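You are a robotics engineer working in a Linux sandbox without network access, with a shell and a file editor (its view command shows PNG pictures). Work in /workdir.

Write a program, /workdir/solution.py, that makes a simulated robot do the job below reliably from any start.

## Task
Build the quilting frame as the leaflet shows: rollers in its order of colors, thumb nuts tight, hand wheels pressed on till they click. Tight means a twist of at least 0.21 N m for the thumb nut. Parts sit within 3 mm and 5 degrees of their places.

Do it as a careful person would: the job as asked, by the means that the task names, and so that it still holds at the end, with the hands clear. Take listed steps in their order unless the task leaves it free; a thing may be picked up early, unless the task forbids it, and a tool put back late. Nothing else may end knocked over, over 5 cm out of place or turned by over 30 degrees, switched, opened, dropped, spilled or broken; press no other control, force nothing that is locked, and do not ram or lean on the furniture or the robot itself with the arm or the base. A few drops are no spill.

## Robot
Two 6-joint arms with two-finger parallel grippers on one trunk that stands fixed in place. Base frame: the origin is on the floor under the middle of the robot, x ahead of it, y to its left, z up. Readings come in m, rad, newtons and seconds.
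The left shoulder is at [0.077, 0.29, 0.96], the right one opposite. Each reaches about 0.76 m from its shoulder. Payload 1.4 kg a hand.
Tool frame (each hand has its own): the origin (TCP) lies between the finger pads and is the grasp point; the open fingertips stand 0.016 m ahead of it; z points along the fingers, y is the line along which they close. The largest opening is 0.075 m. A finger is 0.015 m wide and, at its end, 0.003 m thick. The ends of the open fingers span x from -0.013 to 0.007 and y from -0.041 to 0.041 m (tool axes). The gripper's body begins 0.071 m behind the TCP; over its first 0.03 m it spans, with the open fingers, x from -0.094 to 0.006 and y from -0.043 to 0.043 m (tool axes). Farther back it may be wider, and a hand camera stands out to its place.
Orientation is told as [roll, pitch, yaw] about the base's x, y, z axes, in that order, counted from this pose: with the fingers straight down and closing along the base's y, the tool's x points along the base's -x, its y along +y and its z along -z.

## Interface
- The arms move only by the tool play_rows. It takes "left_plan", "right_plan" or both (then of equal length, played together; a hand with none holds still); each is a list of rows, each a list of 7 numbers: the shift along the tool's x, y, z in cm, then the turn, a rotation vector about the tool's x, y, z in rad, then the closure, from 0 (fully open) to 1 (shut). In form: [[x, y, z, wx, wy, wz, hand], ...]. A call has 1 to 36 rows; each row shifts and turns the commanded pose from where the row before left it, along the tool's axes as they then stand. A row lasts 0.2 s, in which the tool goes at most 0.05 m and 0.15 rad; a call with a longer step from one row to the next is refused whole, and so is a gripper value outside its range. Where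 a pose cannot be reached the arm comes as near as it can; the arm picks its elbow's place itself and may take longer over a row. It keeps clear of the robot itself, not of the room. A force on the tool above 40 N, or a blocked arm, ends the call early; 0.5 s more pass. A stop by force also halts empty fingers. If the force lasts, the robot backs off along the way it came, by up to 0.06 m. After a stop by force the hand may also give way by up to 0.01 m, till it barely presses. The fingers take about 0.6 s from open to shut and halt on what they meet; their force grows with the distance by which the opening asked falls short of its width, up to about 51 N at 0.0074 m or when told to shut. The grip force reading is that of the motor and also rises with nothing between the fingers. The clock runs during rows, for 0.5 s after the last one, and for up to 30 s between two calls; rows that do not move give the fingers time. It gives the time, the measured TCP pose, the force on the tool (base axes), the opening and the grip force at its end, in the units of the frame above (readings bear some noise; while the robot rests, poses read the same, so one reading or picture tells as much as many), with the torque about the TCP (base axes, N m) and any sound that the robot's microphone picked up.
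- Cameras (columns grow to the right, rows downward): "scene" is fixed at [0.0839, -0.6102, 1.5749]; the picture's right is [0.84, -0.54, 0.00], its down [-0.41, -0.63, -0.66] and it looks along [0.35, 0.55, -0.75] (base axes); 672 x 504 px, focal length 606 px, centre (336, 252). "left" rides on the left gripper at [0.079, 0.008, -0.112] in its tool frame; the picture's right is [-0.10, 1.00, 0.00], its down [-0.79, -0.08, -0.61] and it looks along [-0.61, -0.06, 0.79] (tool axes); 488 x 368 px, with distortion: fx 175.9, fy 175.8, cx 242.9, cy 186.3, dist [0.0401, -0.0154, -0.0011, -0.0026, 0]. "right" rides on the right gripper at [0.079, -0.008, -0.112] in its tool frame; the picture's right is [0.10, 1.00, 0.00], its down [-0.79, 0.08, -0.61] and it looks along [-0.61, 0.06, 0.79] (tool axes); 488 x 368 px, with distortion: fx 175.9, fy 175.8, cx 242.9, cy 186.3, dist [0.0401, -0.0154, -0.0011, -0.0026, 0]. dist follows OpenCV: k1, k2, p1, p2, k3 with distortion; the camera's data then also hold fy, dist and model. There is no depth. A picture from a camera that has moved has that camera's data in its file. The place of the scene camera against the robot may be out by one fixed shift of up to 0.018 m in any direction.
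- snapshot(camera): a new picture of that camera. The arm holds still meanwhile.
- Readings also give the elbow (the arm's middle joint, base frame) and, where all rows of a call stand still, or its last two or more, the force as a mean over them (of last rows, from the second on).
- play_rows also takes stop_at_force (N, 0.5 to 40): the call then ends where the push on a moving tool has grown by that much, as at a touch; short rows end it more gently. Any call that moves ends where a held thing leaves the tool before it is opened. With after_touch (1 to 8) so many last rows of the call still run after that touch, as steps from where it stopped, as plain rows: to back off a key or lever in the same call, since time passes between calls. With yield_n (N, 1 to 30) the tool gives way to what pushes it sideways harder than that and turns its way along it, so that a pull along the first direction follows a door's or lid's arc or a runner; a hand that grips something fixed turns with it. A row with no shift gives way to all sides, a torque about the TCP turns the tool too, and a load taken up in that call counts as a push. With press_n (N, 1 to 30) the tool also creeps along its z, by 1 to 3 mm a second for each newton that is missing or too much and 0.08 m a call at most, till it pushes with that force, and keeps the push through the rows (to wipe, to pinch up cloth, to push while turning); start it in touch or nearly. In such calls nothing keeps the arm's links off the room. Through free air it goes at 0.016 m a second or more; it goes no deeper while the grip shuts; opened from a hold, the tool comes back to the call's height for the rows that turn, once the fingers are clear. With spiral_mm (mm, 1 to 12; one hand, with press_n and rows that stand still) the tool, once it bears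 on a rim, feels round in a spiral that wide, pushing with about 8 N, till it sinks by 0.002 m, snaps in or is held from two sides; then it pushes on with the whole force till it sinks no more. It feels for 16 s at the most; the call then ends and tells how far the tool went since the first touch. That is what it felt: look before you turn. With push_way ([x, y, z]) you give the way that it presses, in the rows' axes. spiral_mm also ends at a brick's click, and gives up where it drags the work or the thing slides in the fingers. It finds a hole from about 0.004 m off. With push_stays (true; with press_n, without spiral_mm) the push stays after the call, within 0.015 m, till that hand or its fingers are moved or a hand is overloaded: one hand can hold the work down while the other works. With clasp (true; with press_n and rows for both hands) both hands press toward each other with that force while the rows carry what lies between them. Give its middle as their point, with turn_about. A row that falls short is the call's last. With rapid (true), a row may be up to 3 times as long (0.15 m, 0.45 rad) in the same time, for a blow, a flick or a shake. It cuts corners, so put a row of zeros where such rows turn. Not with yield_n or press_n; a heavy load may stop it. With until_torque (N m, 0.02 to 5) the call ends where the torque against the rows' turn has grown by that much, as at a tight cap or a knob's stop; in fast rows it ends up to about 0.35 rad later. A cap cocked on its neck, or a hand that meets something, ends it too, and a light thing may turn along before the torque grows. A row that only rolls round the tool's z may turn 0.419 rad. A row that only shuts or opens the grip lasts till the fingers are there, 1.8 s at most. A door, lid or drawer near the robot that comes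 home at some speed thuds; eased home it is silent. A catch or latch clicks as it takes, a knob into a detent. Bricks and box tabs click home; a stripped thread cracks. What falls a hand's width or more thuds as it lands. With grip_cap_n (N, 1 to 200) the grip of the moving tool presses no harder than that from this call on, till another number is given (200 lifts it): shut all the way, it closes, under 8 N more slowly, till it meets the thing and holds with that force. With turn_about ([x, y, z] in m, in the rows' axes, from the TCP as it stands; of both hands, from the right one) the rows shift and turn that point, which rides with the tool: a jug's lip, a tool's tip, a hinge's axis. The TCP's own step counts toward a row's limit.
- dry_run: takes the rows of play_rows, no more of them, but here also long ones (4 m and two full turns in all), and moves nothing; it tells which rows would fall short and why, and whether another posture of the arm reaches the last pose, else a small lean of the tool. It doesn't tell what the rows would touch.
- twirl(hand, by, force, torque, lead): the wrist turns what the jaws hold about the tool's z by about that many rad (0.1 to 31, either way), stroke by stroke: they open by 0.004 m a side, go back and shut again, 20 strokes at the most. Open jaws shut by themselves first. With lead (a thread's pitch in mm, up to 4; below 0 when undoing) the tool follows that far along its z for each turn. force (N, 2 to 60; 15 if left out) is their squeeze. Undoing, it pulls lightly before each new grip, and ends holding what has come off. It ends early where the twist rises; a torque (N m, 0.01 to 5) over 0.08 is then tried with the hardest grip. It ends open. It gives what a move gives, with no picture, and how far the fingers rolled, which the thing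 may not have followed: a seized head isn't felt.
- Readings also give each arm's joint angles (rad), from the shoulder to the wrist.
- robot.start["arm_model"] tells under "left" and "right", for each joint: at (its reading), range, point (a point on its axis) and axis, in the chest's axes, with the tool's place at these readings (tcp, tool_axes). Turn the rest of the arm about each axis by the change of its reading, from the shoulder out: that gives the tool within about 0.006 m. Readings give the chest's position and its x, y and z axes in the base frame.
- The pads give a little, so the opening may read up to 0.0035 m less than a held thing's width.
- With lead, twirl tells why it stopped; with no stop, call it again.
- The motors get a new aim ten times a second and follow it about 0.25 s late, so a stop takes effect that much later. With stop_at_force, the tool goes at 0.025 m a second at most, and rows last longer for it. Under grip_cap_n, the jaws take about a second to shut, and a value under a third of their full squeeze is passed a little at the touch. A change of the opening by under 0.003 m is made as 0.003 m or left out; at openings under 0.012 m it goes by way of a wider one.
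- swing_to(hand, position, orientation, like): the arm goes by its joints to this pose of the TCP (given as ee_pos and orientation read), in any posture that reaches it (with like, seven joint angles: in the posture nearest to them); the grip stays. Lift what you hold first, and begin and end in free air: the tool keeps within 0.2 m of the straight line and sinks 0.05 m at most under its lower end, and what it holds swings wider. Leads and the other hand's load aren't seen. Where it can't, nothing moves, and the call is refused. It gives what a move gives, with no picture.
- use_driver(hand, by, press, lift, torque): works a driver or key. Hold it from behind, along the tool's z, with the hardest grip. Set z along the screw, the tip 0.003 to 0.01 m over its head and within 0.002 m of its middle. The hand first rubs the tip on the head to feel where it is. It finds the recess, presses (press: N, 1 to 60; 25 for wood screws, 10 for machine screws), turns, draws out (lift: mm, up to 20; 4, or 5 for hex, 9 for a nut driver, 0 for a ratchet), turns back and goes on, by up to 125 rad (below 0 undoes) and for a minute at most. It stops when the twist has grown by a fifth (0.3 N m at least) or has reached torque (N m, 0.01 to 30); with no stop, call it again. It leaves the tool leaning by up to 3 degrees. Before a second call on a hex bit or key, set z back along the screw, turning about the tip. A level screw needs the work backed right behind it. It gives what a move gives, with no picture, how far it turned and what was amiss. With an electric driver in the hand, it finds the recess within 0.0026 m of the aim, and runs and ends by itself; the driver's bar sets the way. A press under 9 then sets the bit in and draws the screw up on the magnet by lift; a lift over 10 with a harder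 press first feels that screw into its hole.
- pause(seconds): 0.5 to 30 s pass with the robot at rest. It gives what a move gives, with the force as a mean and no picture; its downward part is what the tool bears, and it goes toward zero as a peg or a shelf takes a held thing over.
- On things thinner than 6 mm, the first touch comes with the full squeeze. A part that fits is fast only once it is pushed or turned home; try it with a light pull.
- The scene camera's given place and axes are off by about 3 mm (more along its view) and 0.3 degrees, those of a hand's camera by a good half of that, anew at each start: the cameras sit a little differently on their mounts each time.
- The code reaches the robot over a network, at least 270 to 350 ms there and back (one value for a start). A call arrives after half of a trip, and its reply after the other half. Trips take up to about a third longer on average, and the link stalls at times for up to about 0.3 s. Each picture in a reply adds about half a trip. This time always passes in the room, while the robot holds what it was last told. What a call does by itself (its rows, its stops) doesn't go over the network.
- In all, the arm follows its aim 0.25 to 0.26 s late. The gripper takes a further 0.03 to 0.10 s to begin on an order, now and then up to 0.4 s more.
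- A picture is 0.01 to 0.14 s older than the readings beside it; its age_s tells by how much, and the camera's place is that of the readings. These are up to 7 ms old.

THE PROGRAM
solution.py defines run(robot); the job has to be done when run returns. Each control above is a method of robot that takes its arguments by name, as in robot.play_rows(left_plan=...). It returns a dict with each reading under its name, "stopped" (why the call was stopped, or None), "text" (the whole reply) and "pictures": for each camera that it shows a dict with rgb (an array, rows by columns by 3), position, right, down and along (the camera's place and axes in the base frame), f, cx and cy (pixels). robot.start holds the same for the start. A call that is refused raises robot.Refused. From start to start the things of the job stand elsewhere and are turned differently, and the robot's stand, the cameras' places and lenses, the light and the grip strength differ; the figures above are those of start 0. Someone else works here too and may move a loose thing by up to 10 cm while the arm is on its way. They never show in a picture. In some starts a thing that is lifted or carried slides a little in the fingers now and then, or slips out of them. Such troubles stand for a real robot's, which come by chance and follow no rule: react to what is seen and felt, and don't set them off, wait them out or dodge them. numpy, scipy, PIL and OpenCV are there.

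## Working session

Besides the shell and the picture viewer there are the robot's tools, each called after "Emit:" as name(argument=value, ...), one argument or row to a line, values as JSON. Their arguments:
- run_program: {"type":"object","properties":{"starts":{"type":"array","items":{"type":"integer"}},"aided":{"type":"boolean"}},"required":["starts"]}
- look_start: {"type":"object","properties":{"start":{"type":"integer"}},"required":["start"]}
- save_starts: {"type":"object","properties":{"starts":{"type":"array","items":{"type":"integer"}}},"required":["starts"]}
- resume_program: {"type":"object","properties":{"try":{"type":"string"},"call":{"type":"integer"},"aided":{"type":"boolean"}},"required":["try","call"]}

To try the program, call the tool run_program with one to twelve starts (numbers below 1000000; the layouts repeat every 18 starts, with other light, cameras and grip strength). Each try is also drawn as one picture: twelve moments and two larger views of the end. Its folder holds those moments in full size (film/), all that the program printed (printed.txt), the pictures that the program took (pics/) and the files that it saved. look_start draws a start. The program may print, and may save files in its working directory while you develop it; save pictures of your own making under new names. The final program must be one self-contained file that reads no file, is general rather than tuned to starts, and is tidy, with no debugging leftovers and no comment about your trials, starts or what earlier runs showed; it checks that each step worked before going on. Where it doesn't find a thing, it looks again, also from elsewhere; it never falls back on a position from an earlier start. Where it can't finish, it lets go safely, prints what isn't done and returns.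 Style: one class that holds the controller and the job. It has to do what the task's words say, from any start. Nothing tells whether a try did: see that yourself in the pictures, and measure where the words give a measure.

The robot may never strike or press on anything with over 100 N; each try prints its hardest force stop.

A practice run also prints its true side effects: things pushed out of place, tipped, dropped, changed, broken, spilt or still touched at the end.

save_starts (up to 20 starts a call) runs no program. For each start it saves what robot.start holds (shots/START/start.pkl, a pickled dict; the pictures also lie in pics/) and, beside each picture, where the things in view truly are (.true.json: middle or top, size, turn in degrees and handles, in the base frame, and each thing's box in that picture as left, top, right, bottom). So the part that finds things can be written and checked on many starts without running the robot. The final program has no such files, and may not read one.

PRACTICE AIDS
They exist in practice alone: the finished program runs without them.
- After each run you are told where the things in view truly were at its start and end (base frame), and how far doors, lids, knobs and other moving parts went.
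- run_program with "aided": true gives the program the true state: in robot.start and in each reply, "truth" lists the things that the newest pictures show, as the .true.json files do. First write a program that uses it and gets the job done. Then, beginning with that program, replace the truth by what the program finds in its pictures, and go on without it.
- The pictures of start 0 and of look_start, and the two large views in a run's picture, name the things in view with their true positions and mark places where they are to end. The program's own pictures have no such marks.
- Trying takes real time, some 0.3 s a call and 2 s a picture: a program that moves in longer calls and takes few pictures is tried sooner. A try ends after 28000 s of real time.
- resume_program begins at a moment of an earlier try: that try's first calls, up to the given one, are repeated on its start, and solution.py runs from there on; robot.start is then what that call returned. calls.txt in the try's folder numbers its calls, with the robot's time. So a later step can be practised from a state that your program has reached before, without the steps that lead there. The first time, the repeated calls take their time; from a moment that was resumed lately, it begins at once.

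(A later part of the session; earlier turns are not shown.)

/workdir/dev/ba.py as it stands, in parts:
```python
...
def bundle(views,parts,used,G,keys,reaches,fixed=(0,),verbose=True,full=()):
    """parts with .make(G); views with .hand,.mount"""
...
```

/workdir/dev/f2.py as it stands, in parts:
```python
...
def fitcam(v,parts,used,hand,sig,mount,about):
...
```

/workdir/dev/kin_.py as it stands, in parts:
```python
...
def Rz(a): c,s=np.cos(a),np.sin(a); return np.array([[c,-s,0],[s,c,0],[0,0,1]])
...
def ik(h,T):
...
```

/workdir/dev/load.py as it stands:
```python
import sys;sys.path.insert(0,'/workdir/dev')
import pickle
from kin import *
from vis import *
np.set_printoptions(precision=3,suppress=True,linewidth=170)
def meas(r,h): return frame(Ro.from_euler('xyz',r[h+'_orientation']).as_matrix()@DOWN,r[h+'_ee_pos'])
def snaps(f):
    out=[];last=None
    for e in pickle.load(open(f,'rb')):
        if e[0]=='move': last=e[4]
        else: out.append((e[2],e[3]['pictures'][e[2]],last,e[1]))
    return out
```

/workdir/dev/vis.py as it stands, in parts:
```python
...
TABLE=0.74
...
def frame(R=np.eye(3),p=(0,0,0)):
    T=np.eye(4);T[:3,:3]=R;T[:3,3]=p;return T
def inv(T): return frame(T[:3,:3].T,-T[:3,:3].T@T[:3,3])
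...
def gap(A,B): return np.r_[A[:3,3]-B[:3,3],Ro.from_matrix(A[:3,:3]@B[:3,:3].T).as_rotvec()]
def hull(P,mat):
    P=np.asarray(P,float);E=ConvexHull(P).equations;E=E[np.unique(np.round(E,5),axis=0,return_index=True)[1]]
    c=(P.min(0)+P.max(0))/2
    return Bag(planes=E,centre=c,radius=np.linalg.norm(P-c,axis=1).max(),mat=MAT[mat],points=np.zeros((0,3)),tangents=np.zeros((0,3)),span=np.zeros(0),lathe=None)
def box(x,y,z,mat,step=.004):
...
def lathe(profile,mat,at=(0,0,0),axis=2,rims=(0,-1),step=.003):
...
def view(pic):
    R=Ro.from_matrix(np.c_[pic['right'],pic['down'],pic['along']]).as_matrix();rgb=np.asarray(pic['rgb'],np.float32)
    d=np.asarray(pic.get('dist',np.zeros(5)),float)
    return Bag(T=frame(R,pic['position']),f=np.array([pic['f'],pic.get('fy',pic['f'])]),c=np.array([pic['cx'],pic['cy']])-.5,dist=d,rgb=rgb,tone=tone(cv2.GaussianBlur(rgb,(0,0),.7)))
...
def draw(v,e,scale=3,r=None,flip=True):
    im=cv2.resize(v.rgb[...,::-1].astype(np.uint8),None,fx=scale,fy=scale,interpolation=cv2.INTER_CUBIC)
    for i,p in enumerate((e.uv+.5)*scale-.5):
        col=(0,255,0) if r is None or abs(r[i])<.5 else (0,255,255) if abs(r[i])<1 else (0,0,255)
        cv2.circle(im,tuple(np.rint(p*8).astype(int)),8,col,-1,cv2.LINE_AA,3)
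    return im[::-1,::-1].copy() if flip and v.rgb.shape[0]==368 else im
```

View /workdir/v/a.png

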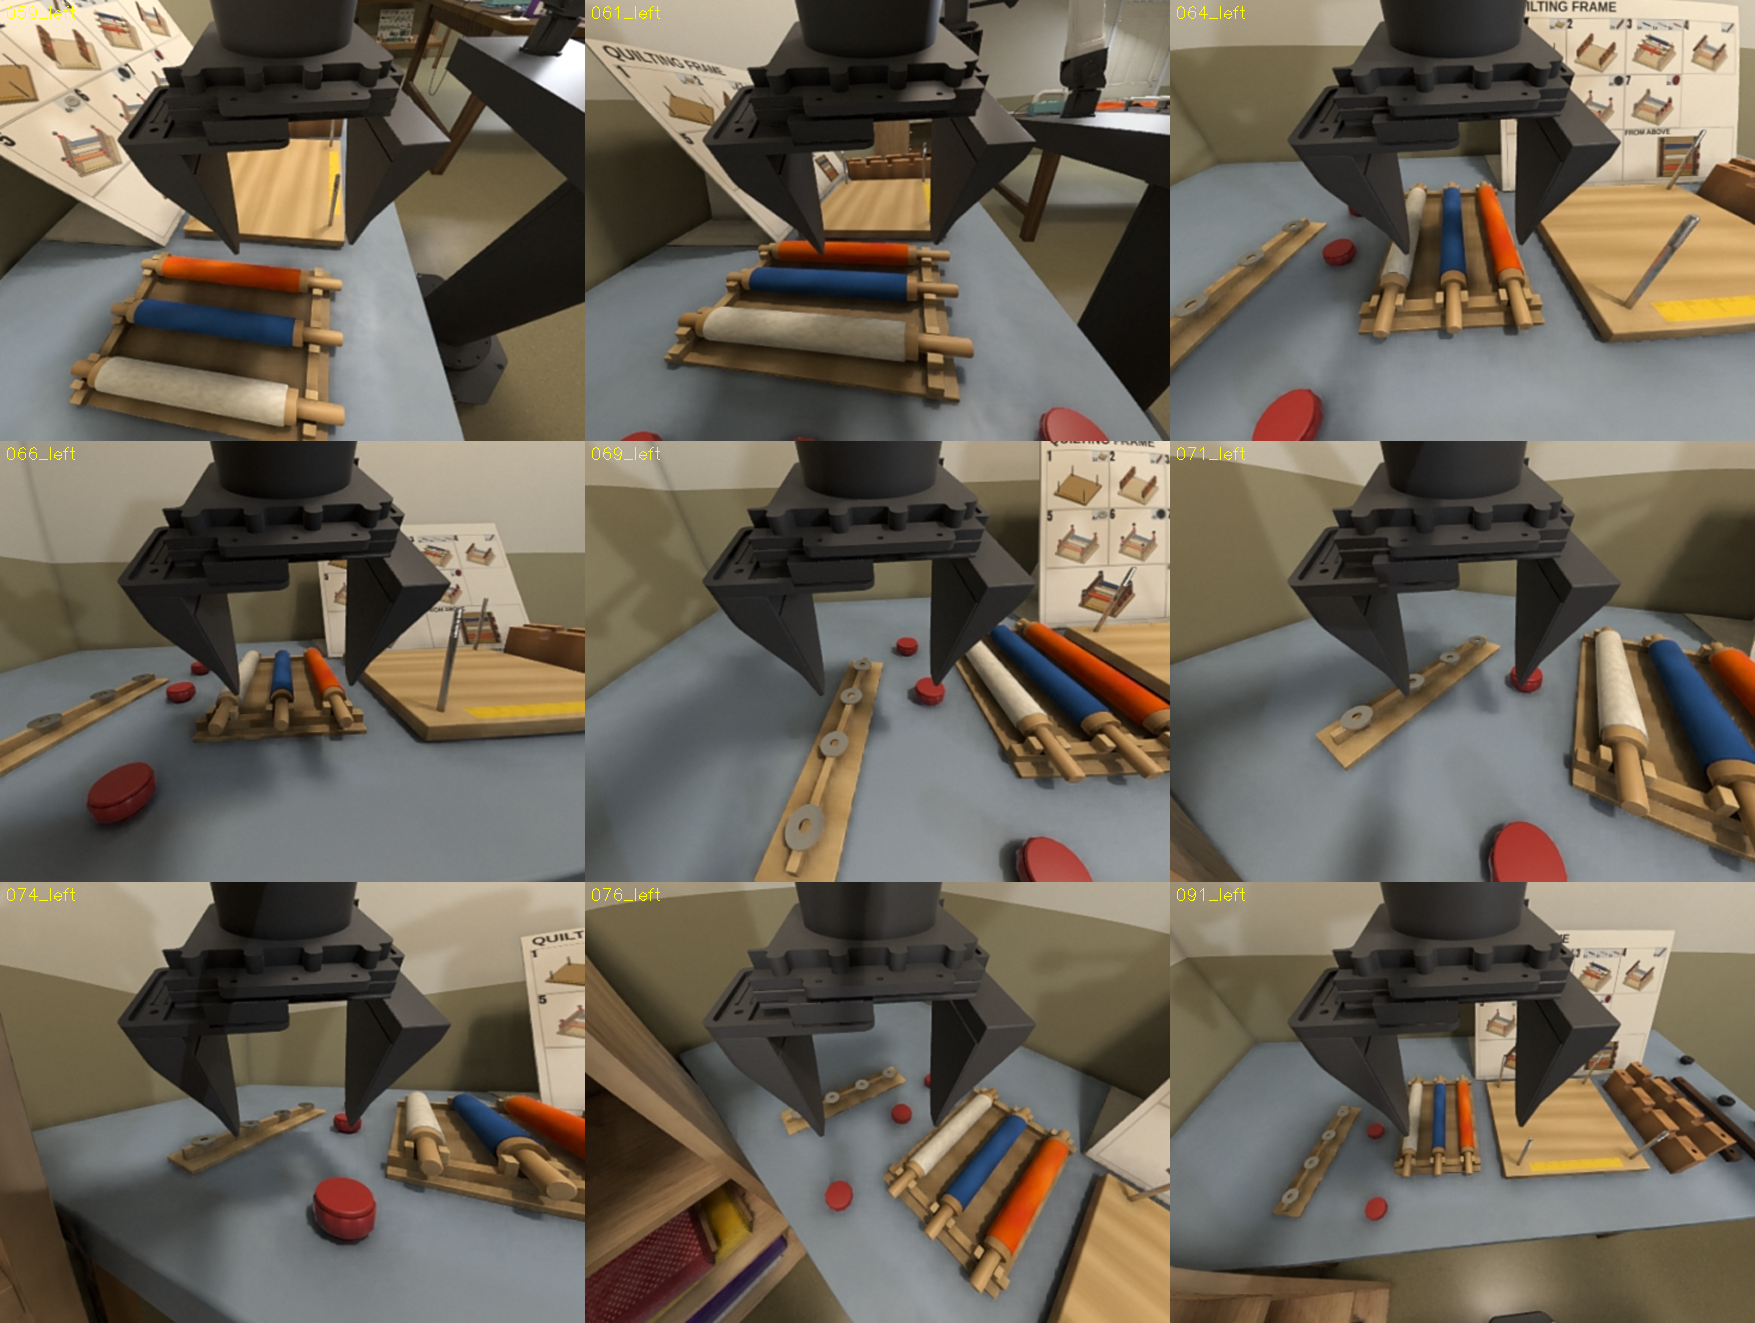

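```bash
cd /workdir && ls v pics; cat runs/005_start16/printed.txt | tail -5 | cut -c1-300; ls runs/005_start16; python3 - <<'E'
import json
for s in (0,4,9,16):
    seen={}
    for c in ('scene','left','right'):
        for t in json.load(open(f'shots/{s}/pics/000_{c}.true.json'))['things']: seen[(t['name'],tuple(t['centre']),t['yaw'])]=1
    print(s,list(seen))
E
```

```text
pics:

v:
a.png
b.png
m0.png
m1.png
m2.png
 right t 146.4 wall 0.8 stop None err mm [-5.1  8.4 -4.2] dq mrad [ -55.2874 -166.6854  315.322  -229.2292   -3.7963  766.9102] F [-3.7, -2.5, -1.9] op 0.0301 []
snap left  wall 0.5
 right t 151.8 wall 2.1 stop None err mm [-10.7  10.9  -5.1] dq mrad [  37.551  -180.3912  299.8784 -125.0799   -4.7963  826.4193] F [4.2, 2.7, -0.3] op 0.0 []
snap left  wall 0.6
snap scene  wall 0.5
calls.txt
film
film.png
log.pkl
pics
printed.txt
solution.py
0 [('frame base', (0.548, -0.017, 0.792), -86.0), ('side cheek', (0.537, -0.19, 0.767), -87.0), ('cap rail', (0.533, -0.309, 0.747), -87.0), ('side cheek', (0.545, -0.259, 0.767), -86.0), ('cap rail', (0.507, -0.365, 0.747), -95.0), ('orange roller', (0.551, 0.154, 0.76), -89.0), ('white roller', (0.551, 0.258, 0.76), -89.0), ('blue roller', (0.551, 0.206, 0.76), -89.0), ('washer', (0.492, 0.433, 0.756), -6.0), ('washer', (0.546, 0.427, 0.756), -6.0), ('washer', (0.6, 0.421, 0.756), -6.0), ('washer', (0.653, 0.415, 0.756), -6.0), ('hand wheel', (0.418, 0.333, 0.749), 0.0), ('hand wheel', (0.572, 0.337, 0.749), 7.0), ('hand wheel', (0.691, 0.352, 0.749), 23.0), ('thumb nut', (0.481, -0.429, 0.748), -30.0)]
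4 [('frame base', (0.537, -0.014, 0.792), -97.0), ('side cheek', (0.56, -0.19, 0.767), -90.0), ('cap rail', (0.514, -0.3, 0.747), -99.0), ('side cheek', (0.519, -0.236, 0.767), -90.0), ('cap rail', (0.547, -0.361, 0.747), -86.0), ('orange roller', (0.563, 0.167, 0.76), -90.0), ('white roller', (0.563, 0.271, 0.76), -90.0), ('blue roller', (0.563, 0.219, 0.76), -90.0), ('washer', (0.485, 0.463, 0.756), -15.0), ('washer', (0.537, 0.448, 0.756), -15.0), ('washer', (0.589, 0.434, 0.756), -15.0), ('washer', (0.641, 0.42, 0.756), -15.0), ('hand wheel', (0.418, 0.356, 0.749), 4.0), ('hand wheel', (0.524, 0.345, 0.749), 2.0), ('hand wheel', (0.654, 0.346, 0.749), -7.0), ('thumb nut', (0.441, -0.421, 0.748), 8.0)]
9 [('frame base', (0.543, -0.015, 0.792), -91.0), ('side cheek', (0.553, -0.203, 0.767), -93.0), ('cap rail', (0.553, -0.307, 0.747), -89.0), ('side cheek', (0.485, -0.251, 0.767), -91.0), ('cap rail', (0.659, -0.36, 0.747), -83.0), ('orange roller', (0.593, 0.179, 0.76), -90.0), ('white roller', (0.593, 0.283, 0.76), -90.0), ('blue roller', (0.593, 0.231, 0.76), -90.0), ('washer', (0.436, 0.425, 0.756), -1.0), ('washer', (0.49, 0.425, 0.756), -1.0), ('washer', (0.544, 0.424, 0.756), -1.0), ('washer', (0.598, 0.423, 0.756), -1.0), ('hand wheel', (0.441, 0.323, 0.749), 8.0), ('hand wheel', (0.545, 0.348, 0.749), 8.0), ('hand wheel', (0.635, 0.339, 0.749), 3.0), ('thumb nut', (0.413, -0.402, 0.748), -12.0)]
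16 [('frame base', (0.556, -0.01, 0.792), -91.0), ('side cheek', (0.543, -0.182, 0.767), -88.0), ('cap rail', (0.555, -0.309, 0.747), -92.0), ('side cheek', (0.566, -0.244, 0.767), -81.0), ('cap rail', (0.55, -0.359, 0.747), -88.0), ('orange roller', (0.572, 0.174, 0.76), -92.0), ('white roller', (0.576, 0.278, 0.76), -92.0), ('blue roller', (0.574, 0.226, 0.76), -92.0), ('washer', (0.445, 0.455, 0.756), -12.0), ('washer', (0.497, 0.444, 0.756), -12.0), ('washer', (0.55, 0.432, 0.756), -12.0), ('washer', (0.603, 0.421, 0.756), -12.0), ('hand wheel', (0.416, 0.324, 0.749), -2.0), ('hand wheel', (0.556, 0.35, 0.749), -28.0), ('hand wheel', (0.65, 0.357, 0.749), -32.0), ('thumb nut', (0.44, -0.421, 0.748), -17.0)]
```

```bash
cd /workdir && python3 - <<'E'
import cv2,numpy as np
def crop(f,x0,y0,w,h,s):
    im=cv2.imread(f)[::-1,::-1];return cv2.resize(im[y0:y0+h,x0:x0+w],None,fx=s,fy=s,interpolation=cv2.INTER_CUBIC)
d='runs/005_start16/pics/'
a=crop(d+'010_right.png',270,110,160,160,4);b=crop(d+'013_right.png',328,0,160,160,4);c=crop(d+'013_right.png',328,110,160,160,4)
e=crop(d+'061_left.png',200,220,160,120,4);f=crop(d+'069_left.png',130,230,160,120,4);g=crop(d+'074_left.png',240,200,160,120,4)
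h=crop(d+'031_right.png',220,130,80,60,8);i=crop(d+'023_right.png',408,205,80,60,8)
j=crop(d+'031_right.png',220,170,80,60,8)
cv2.imwrite('v/a.png',np.vstack([np.hstack([a,b,c]),np.hstack([e,f,g]),np.hstack([h,i,j])]))
E
```

```text
(no output)
```

View /workdir/v/a.png

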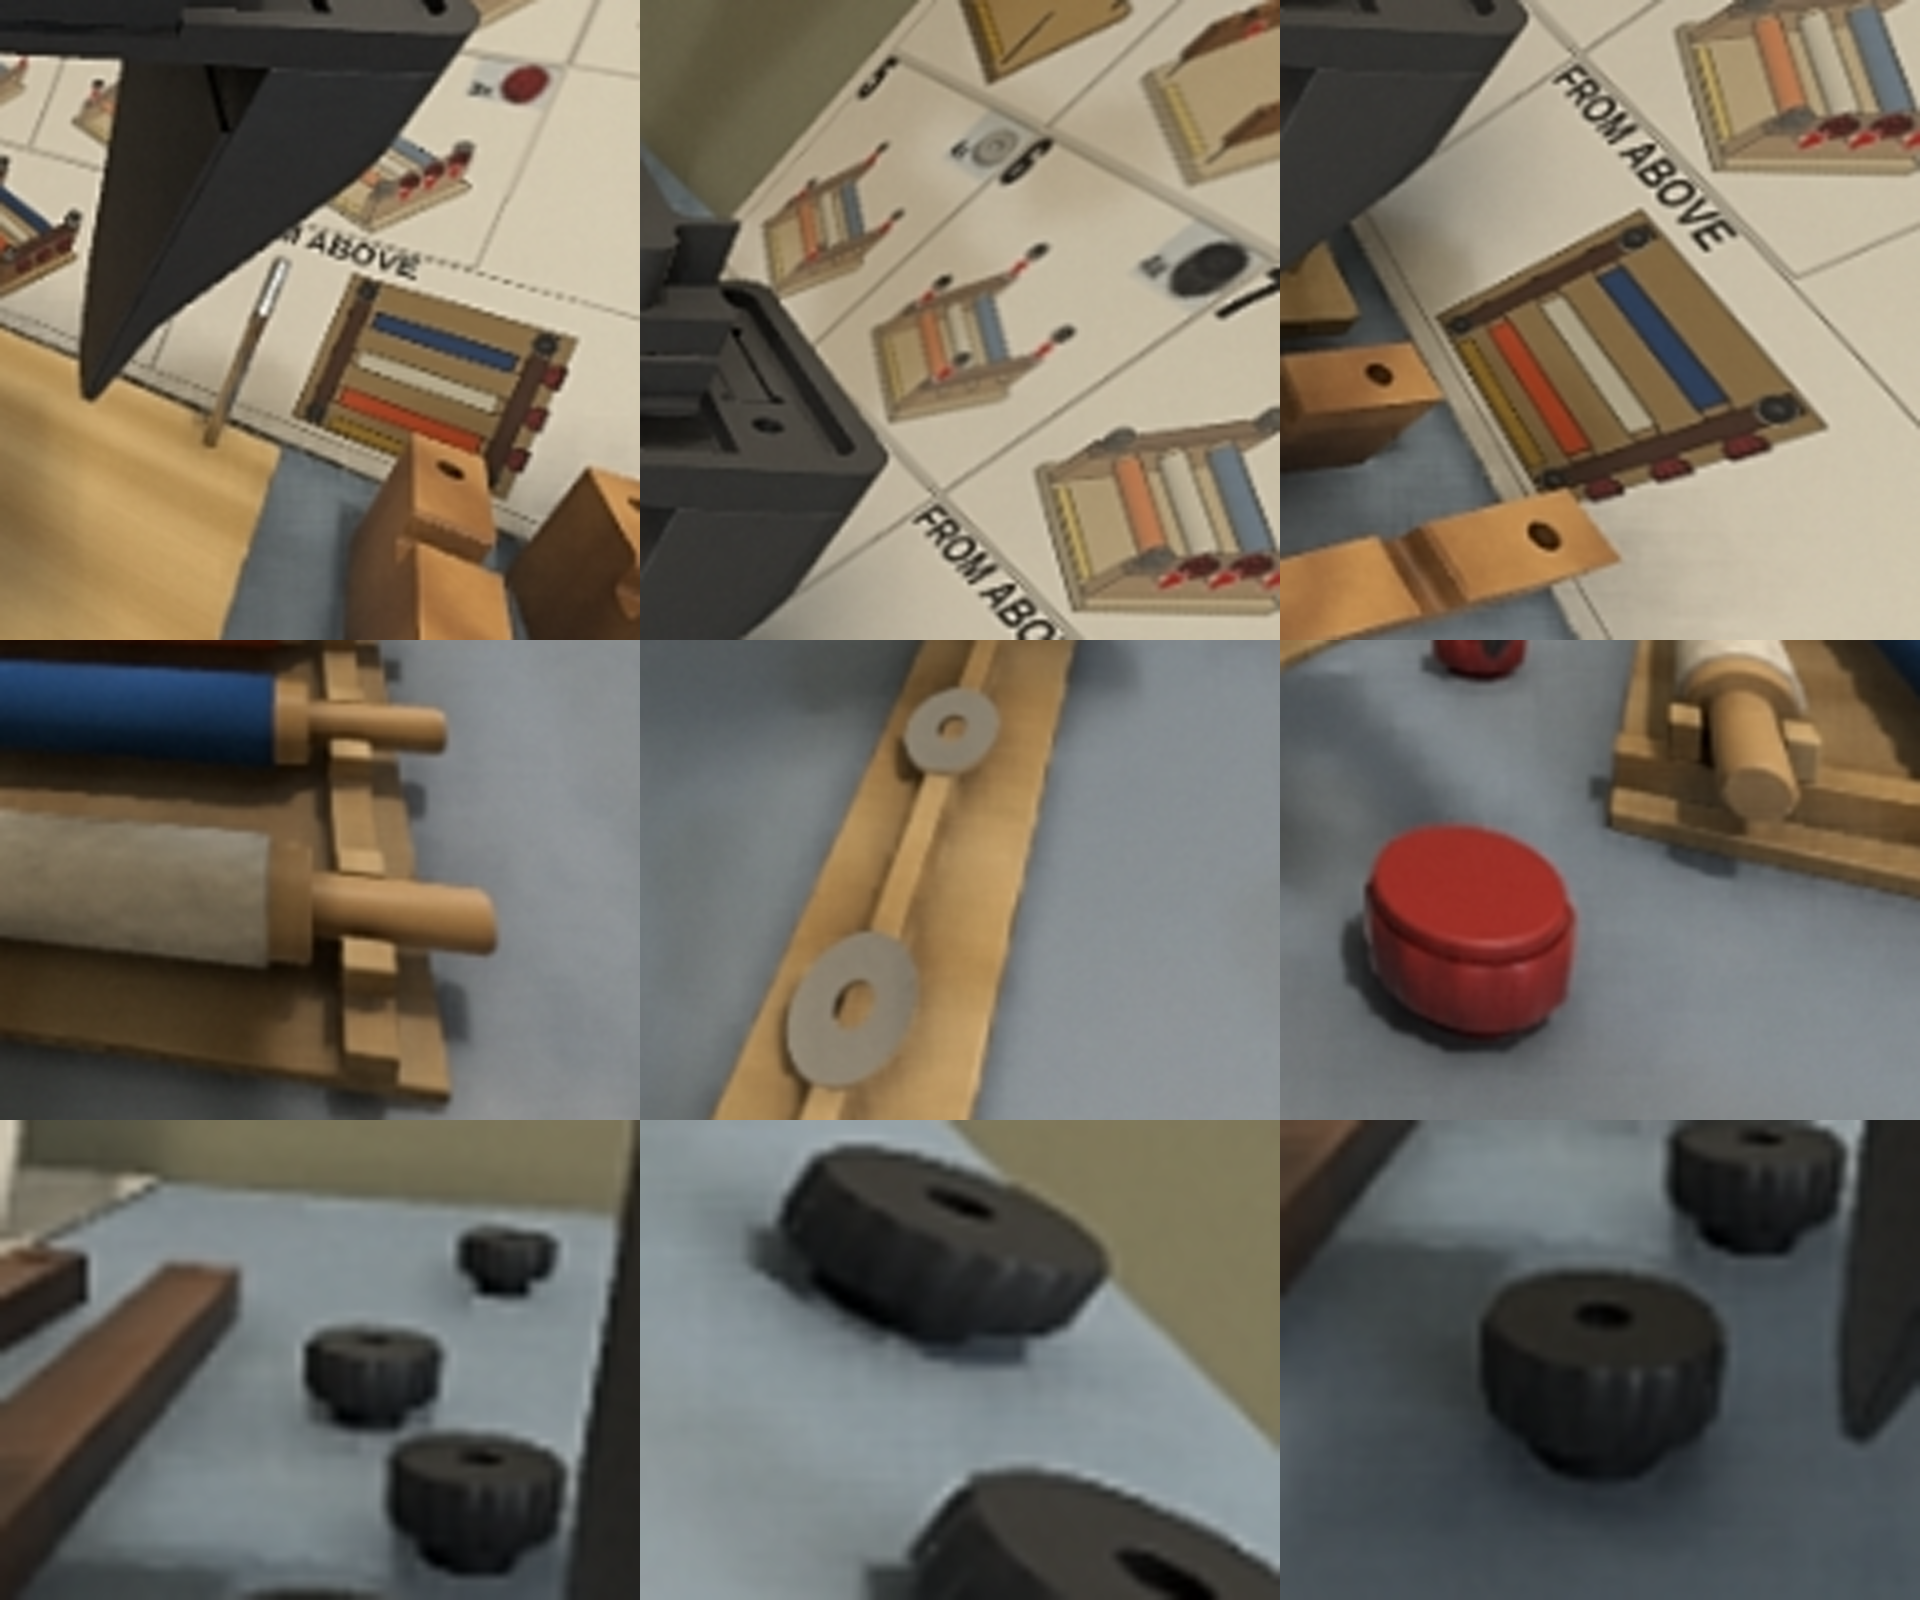

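```bash
cd /workdir && cat > dev/models.py <<'E'
from load import *
G=dict(by=.125,t=.015,bx0=-.1125,bx1=.1125,sx=.093,sy=.1,top=.105,tx0=-.107,tx1=-.091,ty=.08,sr=.003,
 ch=.055,hx=.093,hr=.00375,nw=.007,np=.058,nd=.013,rh=.014,cw=.01,cl=.108,cx=.003,cz=.003,
 rj=.006,rc=.012,rf=.0125,j0=-.13,j1=.108,c0=-.088,c1=.088,f0=-.078,f1=.078,rz=.02,
 kl=.11,kw=.074,kt=.005,kx=.099,kb=.004,kh=.014,ki=.0075,ko=.0135,kc=.023,kbw=.072,
 wr=.011,wh=.0035,wz=.015,wt=.002,pl=.11,pw=.018,pt=.005,bl=.1,bw=.0025,
 er=.016,eh=.018,ec=.015,ez=.015,ur=.014,uh=.017,uz=.006,ub=.008,uo=.0032)
def base(g=G):
    S=[box((g['bx0'],g['bx1']),(-g['by'],g['by']),(0,g['t']),'pine'),box((g['tx0'],g['tx1']),(-g['ty'],g['ty']),(g['t'],g['t']+.0002),'tape')]
    r=g['sr'];k=g['top']
    for x in (-g['sx'],g['sx']):
        for y in (-g['sy'],g['sy']): S.append(lathe([(g['t'],r),(k-.003,r),(k-.0015,r*.866),(k-.0004,r*.5),(k-.00003,r*.13)],'steel',(x,y,0),rims=()))
    return S
def hole(r,z,at=(0,0,0),mat='hole'): return lathe([(z-.0001,r),(z+.00003,r)],mat,at,rims=(1,))
def holes(g,z): return [hole(g['hr'],z,(x,0,0)) for x in (-g['hx'],g['hx'])]
def prism(pts,y,mat,step=.004):
    pts=np.array(pts,float);s=hull([(x,b,z) for x,z in pts for b in y],mat);E=[]
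    for i,(a,b) in enumerate(zip(pts,np.roll(pts,1,0))):
        E+=[((a[0],k,a[1]),(b[0],k,b[1])) for k in y]+[((a[0],y[0],a[1]),(a[0],y[1],a[1]))]
    P=[];Tn=[];S=[]
    for a,b in np.array(E):
        ln=np.linalg.norm(b-a);n=max(1,int(round(ln/step)));P.append(a+(np.arange(n)[:,None]+.5)/n*(b-a));Tn.append(np.tile((b-a)/ln,(n,1)));S.append(np.full(n,ln/n))
    s.points,s.tangents,s.span=np.vstack(P),np.vstack(Tn),np.concatenate(S);return s
def cheek(g=G):
    w=(-g['cw'],g['cw']);h=g['ch'];c=[-g['cl'],-g['np']-g['nw'],-g['np']+g['nw'],-g['nw'],g['nw'],g['np']-g['nw'],g['np']+g['nw'],g['cl']];lo=h-g['nd'];S=[box((-g['cl'],g['cl']),w,(0,lo),'beech')]
    for i in (0,2,4,6):
        a,b=c[i:i+2];L=[(a,h)] if i==0 else [(a,h-g['cz']),(a+g['cx'],h)];R=[(b,h)] if i==6 else [(b-g['cx'],h),(b,h-g['cz'])]
        S.append(prism([(a,lo)]+L+R+[(b,lo)],w,'beech'))
    return S+holes(g,h)
def rail(g=G): return [box((-g['cl'],g['cl']),(-g['cw'],g['cw']),(0,g['rh']),'walnut')]+holes(g,g['rh'])
def roller(col):
    def make(g=G):
        at=(0,0,g['rz'])
        return [lathe([(g[a],g[r]),(g[b],g[r])],m,at,0) for a,b,r,m in (('j0','j1','rj','dowel'),('c0','c1','rc','dowel'),('f0','f1','rf',col))]
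    return make
def cradle(g=G):
    S=[box((-g['kl'],g['kl']),(-g['kw'],g['kw']),(0,g['kt']),'rack')]
    for s in (-1,1):
        x=(s*g['kx']-g['kb'],s*g['kx']+g['kb']);S.append(box(x,(-g['kbw'],g['kbw']),(g['kt'],g['kh']),'rack'))
        for y in (-.052,0,.052): S+=[box(x,(y+g['ki'],y+g['ko']),(g['kh'],g['kc']),'rack'),box(x,(y-g['ko'],y-g['ki']),(g['kh'],g['kc']),'rack')]
    return S
def washer(g=G): return [lathe([(g['wz'],g['wr']),(g['wz']+g['wt'],g['wr'])],'zinc'),hole(g['wh'],g['wz']+g['wt'],mat='rack')]
def strip(g=G): return [box((-g['pl'],g['pl']),(-g['pw'],g['pw']),(0,g['pt']),'rack'),box((-g['bl'],g['bl']),(-g['bw'],g['bw']),(g['pt'],g['wz']),'rack')]
def wheel(g=G): return [lathe([(0,g['er']),(g['ez'],g['er'])],'red'),lathe([(g['ez'],g['ec']),(g['eh'],g['ec'])],'red')]
def nut(g=G): return [lathe([(0,g['ub']),(g['uz'],g['ub'])],'black'),lathe([(g['uz'],g['ur']),(g['uh'],g['ur'])],'black'),hole(g['uo'],g['uh'])]
def table(): return Bag(T=frame(p=(0,0,TABLE)),solids=[box((.358,.885),(-.467,.85),(-.03,0),'table',step=1)])
def gripper(op):
    S=[hull([(x,y,z) for x in (-.094,.008) for y in (-.046,.046) for z in (-.072,-.11)],'arm'),hull([(x,y,z) for x in (-.08,.008) for y in (-.035,.035) for z in (-.1,-.2)],'arm')]
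    for s in (-1,1):
        P=[(.007,0,.016),(-.006,0,.016),(.007,.003,.016),(-.006,.003,.016),(-.018,0,0),(.007,.026,-.055),(.008,.026,-.075),(.008,0,-.075),(-.075,0,-.062),(-.075,.026,-.075),(-.075,0,-.075)]
        S.append(hull([(x,s*(y+op/2-.0005),z) for x,y,z in P],'arm'))
        S.append(hull([(x,s*y,z) for x in (-.03,.007) for y in (op/2-.042,op/2+.026) for z in (-.064,-.075)],'arm'))
    return S
def part(solids,x,y,yaw,z=TABLE): return Bag(T=frame(Rz(np.radians(yaw)),(x,y,z)),solids=solids)
MOUNT=pickle.load(open('/workdir/dev/mount.pkl','rb'))
E
cat > dev/f4.py <<'E'
from ba import *
import json
st=int(sys.argv[1])
S=snaps(f'runs/005_start{st}/log.pkl');views=[]
def P(make,*a): p=part(make(G),*a);p.make=make;return p
seen={}
for c in ('scene','left','right'):
    for t in json.load(open(f'shots/{st}/pics/000_{c}.true.json'))['things']: seen[(t['name'],tuple(t['centre']),t['yaw'])]=1
parts=[];ws=[]
for n,c,y in seen:
    mk={'frame base':base,'side cheek':cheek,'cap rail':rail,'washer':washer,'hand wheel':wheel,'thumb nut':nut}.get(n)
    if 'roller' in n:
        a=np.radians(y+90);x0,y0=c[0]+.011*np.cos(a),c[1]+.011*np.sin(a);parts.append(P(roller(n.split()[0]),x0,y0,y+90))
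        if 'blue' in n: cr=P(cradle,x0,y0,y+90)
    else: parts.append(P(mk,c[0],c[1],y+90))
    if n=='washer': ws.append(c[:2]);wy=y
parts+=[cr,P(strip,*np.mean(ws,0),wy)];used=list(range(len(parts)));parts.append(table())
for i,(c,p,r,_) in enumerate(S):
    if c=='scene' or i>=35: continue
    v=view(p);v.hand=gripper(r[c+'_opening']);v.mount=MOUNT[c];hand=Bag(T=None,solids=v.hand);v.T0=v.T.copy();v.cam=c
    e,res,q=fitcam(v,parts+[hand],used,hand,np.array([.006]*3+[.045]*3),MOUNT[c],(v.T@inv(MOUNT[c]))[:3,3]);views.append(v)
    print(i,c,'%.2f'%np.mean((np.abs(res)<1)*(q>.2)),(ik(v.cam,v.T@inv(v.mount))-ik(v.cam,v.T0@inv(v.mount)))*57.3)
keys=[k for k in G if k not in ('cl','wt')]
bundle(views,parts,used,G,keys,[6,5,4,4,3,3,2,2,1.5,1.5,1.5],verbose=False)
print(' '.join('%s %.2f'%(k,G[k]*1e3) for k in keys))
for p in parts[:-1]: print(p.T[:3,3],np.degrees(np.arctan2(p.T[1,0],p.T[0,0])))
for v in views:
    A=v.T@inv(v.mount);B=v.T0@inv(v.mount);print(v.cam,gap(A,B)*[1e3,1e3,1e3,57.3,57.3,57.3],(ik(v.cam,A)-ik(v.cam,B))*57.3,ik(v.cam,B)*57.3)
ims=[draw(v,v.e,2,v.r) for v in views]
for i,im in enumerate(ims): cv2.imwrite(f'v/f{i:02d}.png',im)
pickle.dump((G,[(v.cam,v.T,v.T0) for v in views],[p.T for p in parts]),open(f'dev/ba{st}.pkl','wb'))
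E
time python3 dev/f4.py 16
```

```text
1 right 0.66 [ 0.151  2.811 -4.119  4.245  2.426 -0.2  ]
2 right 0.66 [-0.086  2.071 -2.166  3.021  2.484 -0.845]
3 right 0.60 [-0.072  2.735 -3.836  4.495  2.305 -0.175]
4 right 0.73 [ 0.523  2.851 -4.311  3.911  2.382  0.448]
5 right 0.74 [ 0.826  2.515 -3.78   3.932  2.2    1.162]
6 right 0.71 [ 1.216  2.633 -4.367  4.163  2.13   1.436]
7 right 0.61 [ 0.619  2.096 -1.709  2.039  2.371  0.165]
8 right 0.60 [ 0.715  2.387 -2.537  3.381  2.359  0.434]
9 right 0.69 [ 1.373  2.302 -3.985  4.845  2.587  1.287]
10 right 0.72 [ 1.502  1.806 -2.644  3.933  2.697  1.67 ]
11 right 0.67 [ 1.963  1.671 -1.63   2.679  2.803  2.136]
12 right 0.81 [ 1.384  3.258 -4.586  4.453  2.889  1.519]
13 right 0.78 [-0.122  5.396 -9.368  6.659  2.353 -0.442]
14 right 0.69 [-0.204  3.984 -6.152  5.265  3.054 -0.193]
15 right 0.58 [ 0.046  2.765 -3.75   4.746  2.724 -0.013]
16 right 0.64 [ 0.039  2.078 -2.274  2.832  2.473 -0.496]
17 right 0.55 [-0.514  2.545 -3.587  4.478  2.286 -0.591]
18 right 0.62 [0.655 1.064 0.611 0.293 1.465 0.629]
19 left 0.63 [-0.075 -2.02   3.082 -3.371 -0.459  0.675]
20 left 0.49 [ 0.185 -1.326  2.296 -3.21   0.191  0.756]
21 left 0.73 [ 0.359 -1.908  2.926 -3.36  -0.106  0.801]
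22 left 0.53 [-0.933  0.018 -0.583 -1.398 -2.517 -0.078]
23 left 0.50 [ 0.155 -0.333  0.673 -2.708 -0.647  1.336]
24 left 0.43 [-0.101 -1.993  3.122 -3.962 -0.168  0.454]
25 left 0.44 [-0.404 -1.668  2.368 -3.352 -0.509  0.007]
26 left 0.39 [-0.294 -2.063  3.849 -4.921 -0.668  1.022]
27 left 0.30 [-0.711 -2.033  2.552 -3.214 -0.743  0.285]
28 left 0.32 [-1.541 -4.147  3.294 -1.301 -2.719  0.671]
29 left 0.51 [-0.79  -2.258  3.149 -3.742 -0.819 -0.1  ]
30 left 0.66 [ 0.057 -2.623  4.561 -3.901 -0.214  0.718]
31 left 0.76 [ 0.655 -2.135  4.706 -4.309  0.422  1.576]
32 left 0.68 [ 0.308 -1.834  3.004 -3.449  0.124  0.973]
33 left 0.56 [ 0.35  -1.898  2.723 -3.167 -0.548  0.815]
34 left 0.74 [ 0.229 -2.292  4.71  -4.794  0.07   0.916]
sd {'by': 2.0, 't': 0.04, 'bx0': 0.05, 'bx1': 0.11, 'sx': 0.04, 'sy': 0.02, 'top': 0.1, 'tx0': 0.04, 'tx1': 0.04, 'ty': 0.05, 'sr': 0.01, 'ch': 0.03, 'hx': 0.05, 'hr': 0.03, 'nw': 0.05, 'np': 0.05, 'nd': 0.08, 'rh': 0.03, 'cw': 0.01, 'cx': 0.1, 'cz': 0.08, 'rj': 0.02, 'rc': 0.01, 'rf': 0.01, 'j0': 0.74, 'j1': 0.75, 'c0': 0.74, 'c1': 0.75, 'f0': 0.74, 'f1': 0.74, 'rz': 0.04, 'kl': 0.08, 'kw': 0.04, 'kt': 0.06, 'kx': 0.06, 'kb': 0.06, 'kh': 0.08, 'ki': 0.08, 'ko': 0.06, 'kc': 0.08, 'kbw': 0.08, 'wr': 0.04, 'wh': 0.07, 'wz': 0.1, 'pl': 0.12, 'pw': 0.06, 'pt': 0.08, 'bl': 0.16, 'bw': 0.11, 'er': 0.02, 'eh': 0.06, 'ec': 0.02, 'ez': 0.05, 'ur': 0.03, 'uh': 0.07, 'uz': 0.15, 'ub': 0.12, 'uo': 0.21}
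by 125.00 t 17.20 bx0 -112.70 bx1 112.27 sx 93.17 sy 100.34 top 105.77 tx0 -106.87 tx1 -90.78 ty 80.48 sr 2.79 ch 54.94 hx 93.16 hr 3.87 nw 6.69 np 58.11 nd 12.56 rh 13.48 cw 10.04 cx 0.65 cz 0.60 rj 5.91 rc 12.49 rf 12.48 j0 -126.52 j1 110.61 c0 -91.29 c1 85.47 f0 -81.63 f1 78.44 rz 19.55 kl 115.46 kw 75.23 kt 4.22 kx 100.33 kb 4.97 kh 13.31 ki 4.42 ko 12.79 kc 22.14 kbw 75.22 wr 11.03 wh 3.47 wz 14.33 pl 105.33 pw 22.06 pt 4.34 bl 100.22 bw 2.51 er 14.44 eh 16.94 ec 14.40 ez 16.92 ur 13.16 uh 16.64 uz 6.01 ub 8.12 uo 3.18
[ 0.556 -0.01   0.74 ] -0.999999999996155
[ 0.543 -0.183  0.74 ] 1.8303348834428321
[ 0.555 -0.31   0.74 ] -1.8768773357880433
[ 0.566 -0.245  0.74 ] 8.715780494641791
[ 0.55 -0.36  0.74] 1.7020887703915721
[0.581 0.174 0.74 ] -2.1736074073220637
[0.585 0.278 0.74 ] -2.1441313514915272
[0.583 0.226 0.74 ] -2.1928931344322664
[0.446 0.457 0.74 ] 77.9992107538384
[0.499 0.445 0.74 ] 78.00014424159403
[0.552 0.434 0.74 ] 77.99991006236822
[0.605 0.422 0.74 ] 77.99993324500979
[0.417 0.325 0.74 ] 88.00499640312171
[0.558 0.351 0.74 ] 61.999672657175495
[0.652 0.358 0.74 ] 58.00412882976208
[ 0.439 -0.422  0.74 ] 73.00688331272642
[0.582 0.227 0.74 ] -2.1754609104643396
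[0.525 0.439 0.74 ] -12.272713830596937
right [ 0.611 -7.171 -2.015 -3.522  1.675 -0.135] [ 0.058  3.119 -4.763  4.701  2.411 -0.135] [26.429 39.559 61.833 69.328 93.973 25.408]
right [ 1.527 -9.439 -4.464 -3.767  1.471 -0.406] [-0.221  2.262 -2.651  3.524  2.406 -0.466] [ 31.631  27.308 105.858  30.185  99.688  29.694]
right [ 1.31  -8.286 -5.834 -3.71   1.568 -0.829] [-0.044  2.625 -3.725  4.346  2.487 -0.246] [31.005 37.326 78.402 38.714 90.88   1.29 ]
right [ 0.279 -4.334  0.309 -2.945  2.077  0.079] [ 0.25   3.631 -6.001  5.255  2.16   0.208] [ 17.79   48.654  57.832  73.078  89.525 -61.904]
right [-3.003 -1.37  -3.614 -1.995  3.512 -0.176] [ 0.622  2.953 -4.621  4.739  2.215  0.815] [ -3.694  44.995  72.708  59.538  65.878 -82.638]
right [-1.735  2.703 -4.15  -1.248  3.835  0.267] [ 1.017  3.194 -5.319  4.946  2.085  1.086] [-14.653  52.367  68.589  61.938  55.821 -95.152]
right [-1.877 -3.319 -5.886 -2.269  2.872 -0.813] [ 0.437  2.376 -2.762  3.579  2.185  0.415] [  7.904  22.764 114.154  18.062  92.956   6.56 ]
right [-2.208 -3.07  -7.233 -2.323  2.909 -0.958] [ 0.668  2.338 -2.321  3.11   2.469  0.575] [  6.773  15.863 134.492   1.292  84.012 -11.058]
right [-2.641  3.433 -3.665 -0.851  3.565 -0.496] [ 0.953  2.536 -3.875  4.59   1.888  1.035] [-12.806  43.625  84.937  36.241  86.22  -12.933]
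right [-3.341  4.323 -5.387 -0.645  3.84  -0.762] [ 1.186  2.264 -3.045  4.186  2.195  1.375] [-17.035  36.804 103.83   20.879  84.874 -15.48 ]
right [-2.279  6.852 -8.975  0.014  3.854 -1.078] [ 1.798  1.976 -2.072  3.137  2.624  1.931] [-22.953  24.983 129.034  -3.762  72.527 -27.662]
right [-1.122 -1.064 -1.339 -1.908  3.011 -0.03 ] [ 0.678  2.752 -3.974  4.101  2.113  0.749] [-4.607 34.547 77.328 67.78  90.356 44.907]
right [ 1.891 -7.058 -4.189 -3.724  1.01   0.014] [  0.128   5.711 -10.083   7.097   2.724  -0.058] [29.905 53.931 38.216 82.915 99.448 79.116]
right [  3.483 -14.007  -6.156  -4.304   0.11   -0.501] [-0.411  4.78  -7.909  6.254  2.91  -0.418] [45.699 60.415 27.186 80.931 91.568  6.39 ]
right [ 2.482 -9.023 -8.105 -4.262  1.263 -0.546] [-0.093  2.612 -3.332  4.231  2.815 -0.392] [34.398 32.414 83.774 45.068 79.41  34.002]
right [ 2.29  -7.152  0.819 -3.648  1.25   0.089] [-0.06   2.383 -2.969  3.452  2.419 -0.336] [ 31.975  28.323  88.724  57.707 110.953  13.204]
right [  5.666 -11.686  -8.913  -4.414   0.331  -1.099] [-0.392  3.224 -4.794  5.117  2.65  -0.604] [49.545 49.088 55.287 45.927 90.371 -0.008]
right [-1.887 -0.394  0.136 -1.368  2.885 -0.089] [ 0.789  2.045 -1.903  2.525  1.755  0.909] [-8.725  9.36  90.082 80.248 89.733 -8.216]
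left [ 2.398 -2.338  1.634 -1.606 -1.924  0.605] [-0.105 -2.047  3.058 -3.411 -0.49   0.596] [26.378 39.478 62.066 69.588 93.865 25.599]
left [ 1.706 -1.607  2.354 -1.717 -1.693  0.511] [-0.171 -1.503  2.056 -2.809 -0.449  0.507] [ 31.608  26.953 106.48   30.102  99.848  29.654]
left [ 0.427 -4.086  3.882 -1.665 -1.649  0.203] [ 0.217 -1.628  2.387 -3.026 -0.322  0.633] [31.022 36.826 79.412 38.16  90.598  1.365]
left [ 0.645 -4.361 -0.182 -1.787 -2.031  0.683] [ 0.074 -2.436  4.064 -4.124 -1.058  0.789] [ 17.759  48.439  58.393  72.726  89.41  -61.801]
left [ 1.348  0.199  2.878 -0.929 -2.132  0.714] [-0.35  -2.104  3.238 -3.489 -0.846  0.501] [  1.212  44.112  74.322  56.676  66.088 -77.009]
left [ 3.371  0.18   2.637 -1.295 -2.183  0.449] [-0.456 -1.526  2.157 -3.004 -0.845  0.237] [10.675 36.572 90.663 37.852 92.536 10.094]
left [ 1.757  0.693  5.612 -1.429 -2.109  0.143] [-0.604 -1.593  1.833 -2.611 -0.995  0.124] [ 13.95   19.798 128.388  -1.364  97.449  11.381]
left [ 3.815  4.931  2.718 -0.715 -2.594  0.634] [-0.989 -1.237  1.759 -2.878 -1.349  0.025] [-13.037  41.676  83.295  39.893  87.067 -11.981]
left [ 3.634  3.882  2.772 -0.934 -2.539  0.359] [-1.004 -1.148  1.647 -2.834 -1.526 -0.153] [-10.27   36.182  99.705  26.162  96.251  18.312]
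left [ 2.026  3.277  6.509 -1.006 -2.594  0.051] [-1.16  -1.535  1.676 -2.674 -1.648 -0.143] [ -4.373  22.219 134.083 -12.344 105.61   19.828]
left [ 4.293  3.424  1.378 -0.498 -2.574  0.567] [-0.743 -1.572  2.015 -2.962 -0.73  -0.157] [-4.745 34.366 77.747 67.689 90.201 45.019]
left [ 1.92  -1.906  1.834 -1.477 -1.76   0.595] [-0.06  -2.966  5.077 -4.282 -0.38   0.566] [29.665 52.471 41.011 84.129 99.212 79.155]
left [ 0.481 -4.851 -1.641 -1.651 -1.211  0.73 ] [ 0.232 -3.2    6.466 -5.273 -0.105  0.998] [45.665 58.486 30.68  81.449 91.211  6.015]
left [ 0.475 -3.179  1.949 -1.282 -1.58   0.347] [ 0.269 -1.455  2.237 -2.93   0.059  0.645] [34.399 32.298 83.841 45.077 79.264 34.12 ]
left [ 0.516 -4.692 -0.504 -1.944 -1.846  0.392] [ 0.24  -1.58   2.17  -2.92  -0.583  0.754] [ 32.104  27.951  89.468  57.095 111.083  13.186]
left [-0.395 -4.242  2.339 -1.699 -1.112  0.47 ] [ 0.306 -1.569  2.921 -3.364  0.174  0.8  ] [49.349 48.07  56.758 45.535 90.007  0.028]
real	1m38.678s
user	2m40.847s
sys	0m5.497s
```

```bash
cd /workdir && python3 - <<'E'
import cv2,numpy as np
def c(i,x0,y0,w,h): 
    im=cv2.imread(f'v/f{i:02d}.png');return cv2.resize(im[y0:y0+h,x0:x0+w],(960,720),interpolation=cv2.INTER_CUBIC)
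cv2.imwrite('v/a.png',np.vstack([np.hstack([c(22,100,330,540,405),c(21,100,330,540,405)]),np.hstack([c(4,330,260,520,390),c(11,40,280,560,420)])]))
E
```

```text
(no output)
```

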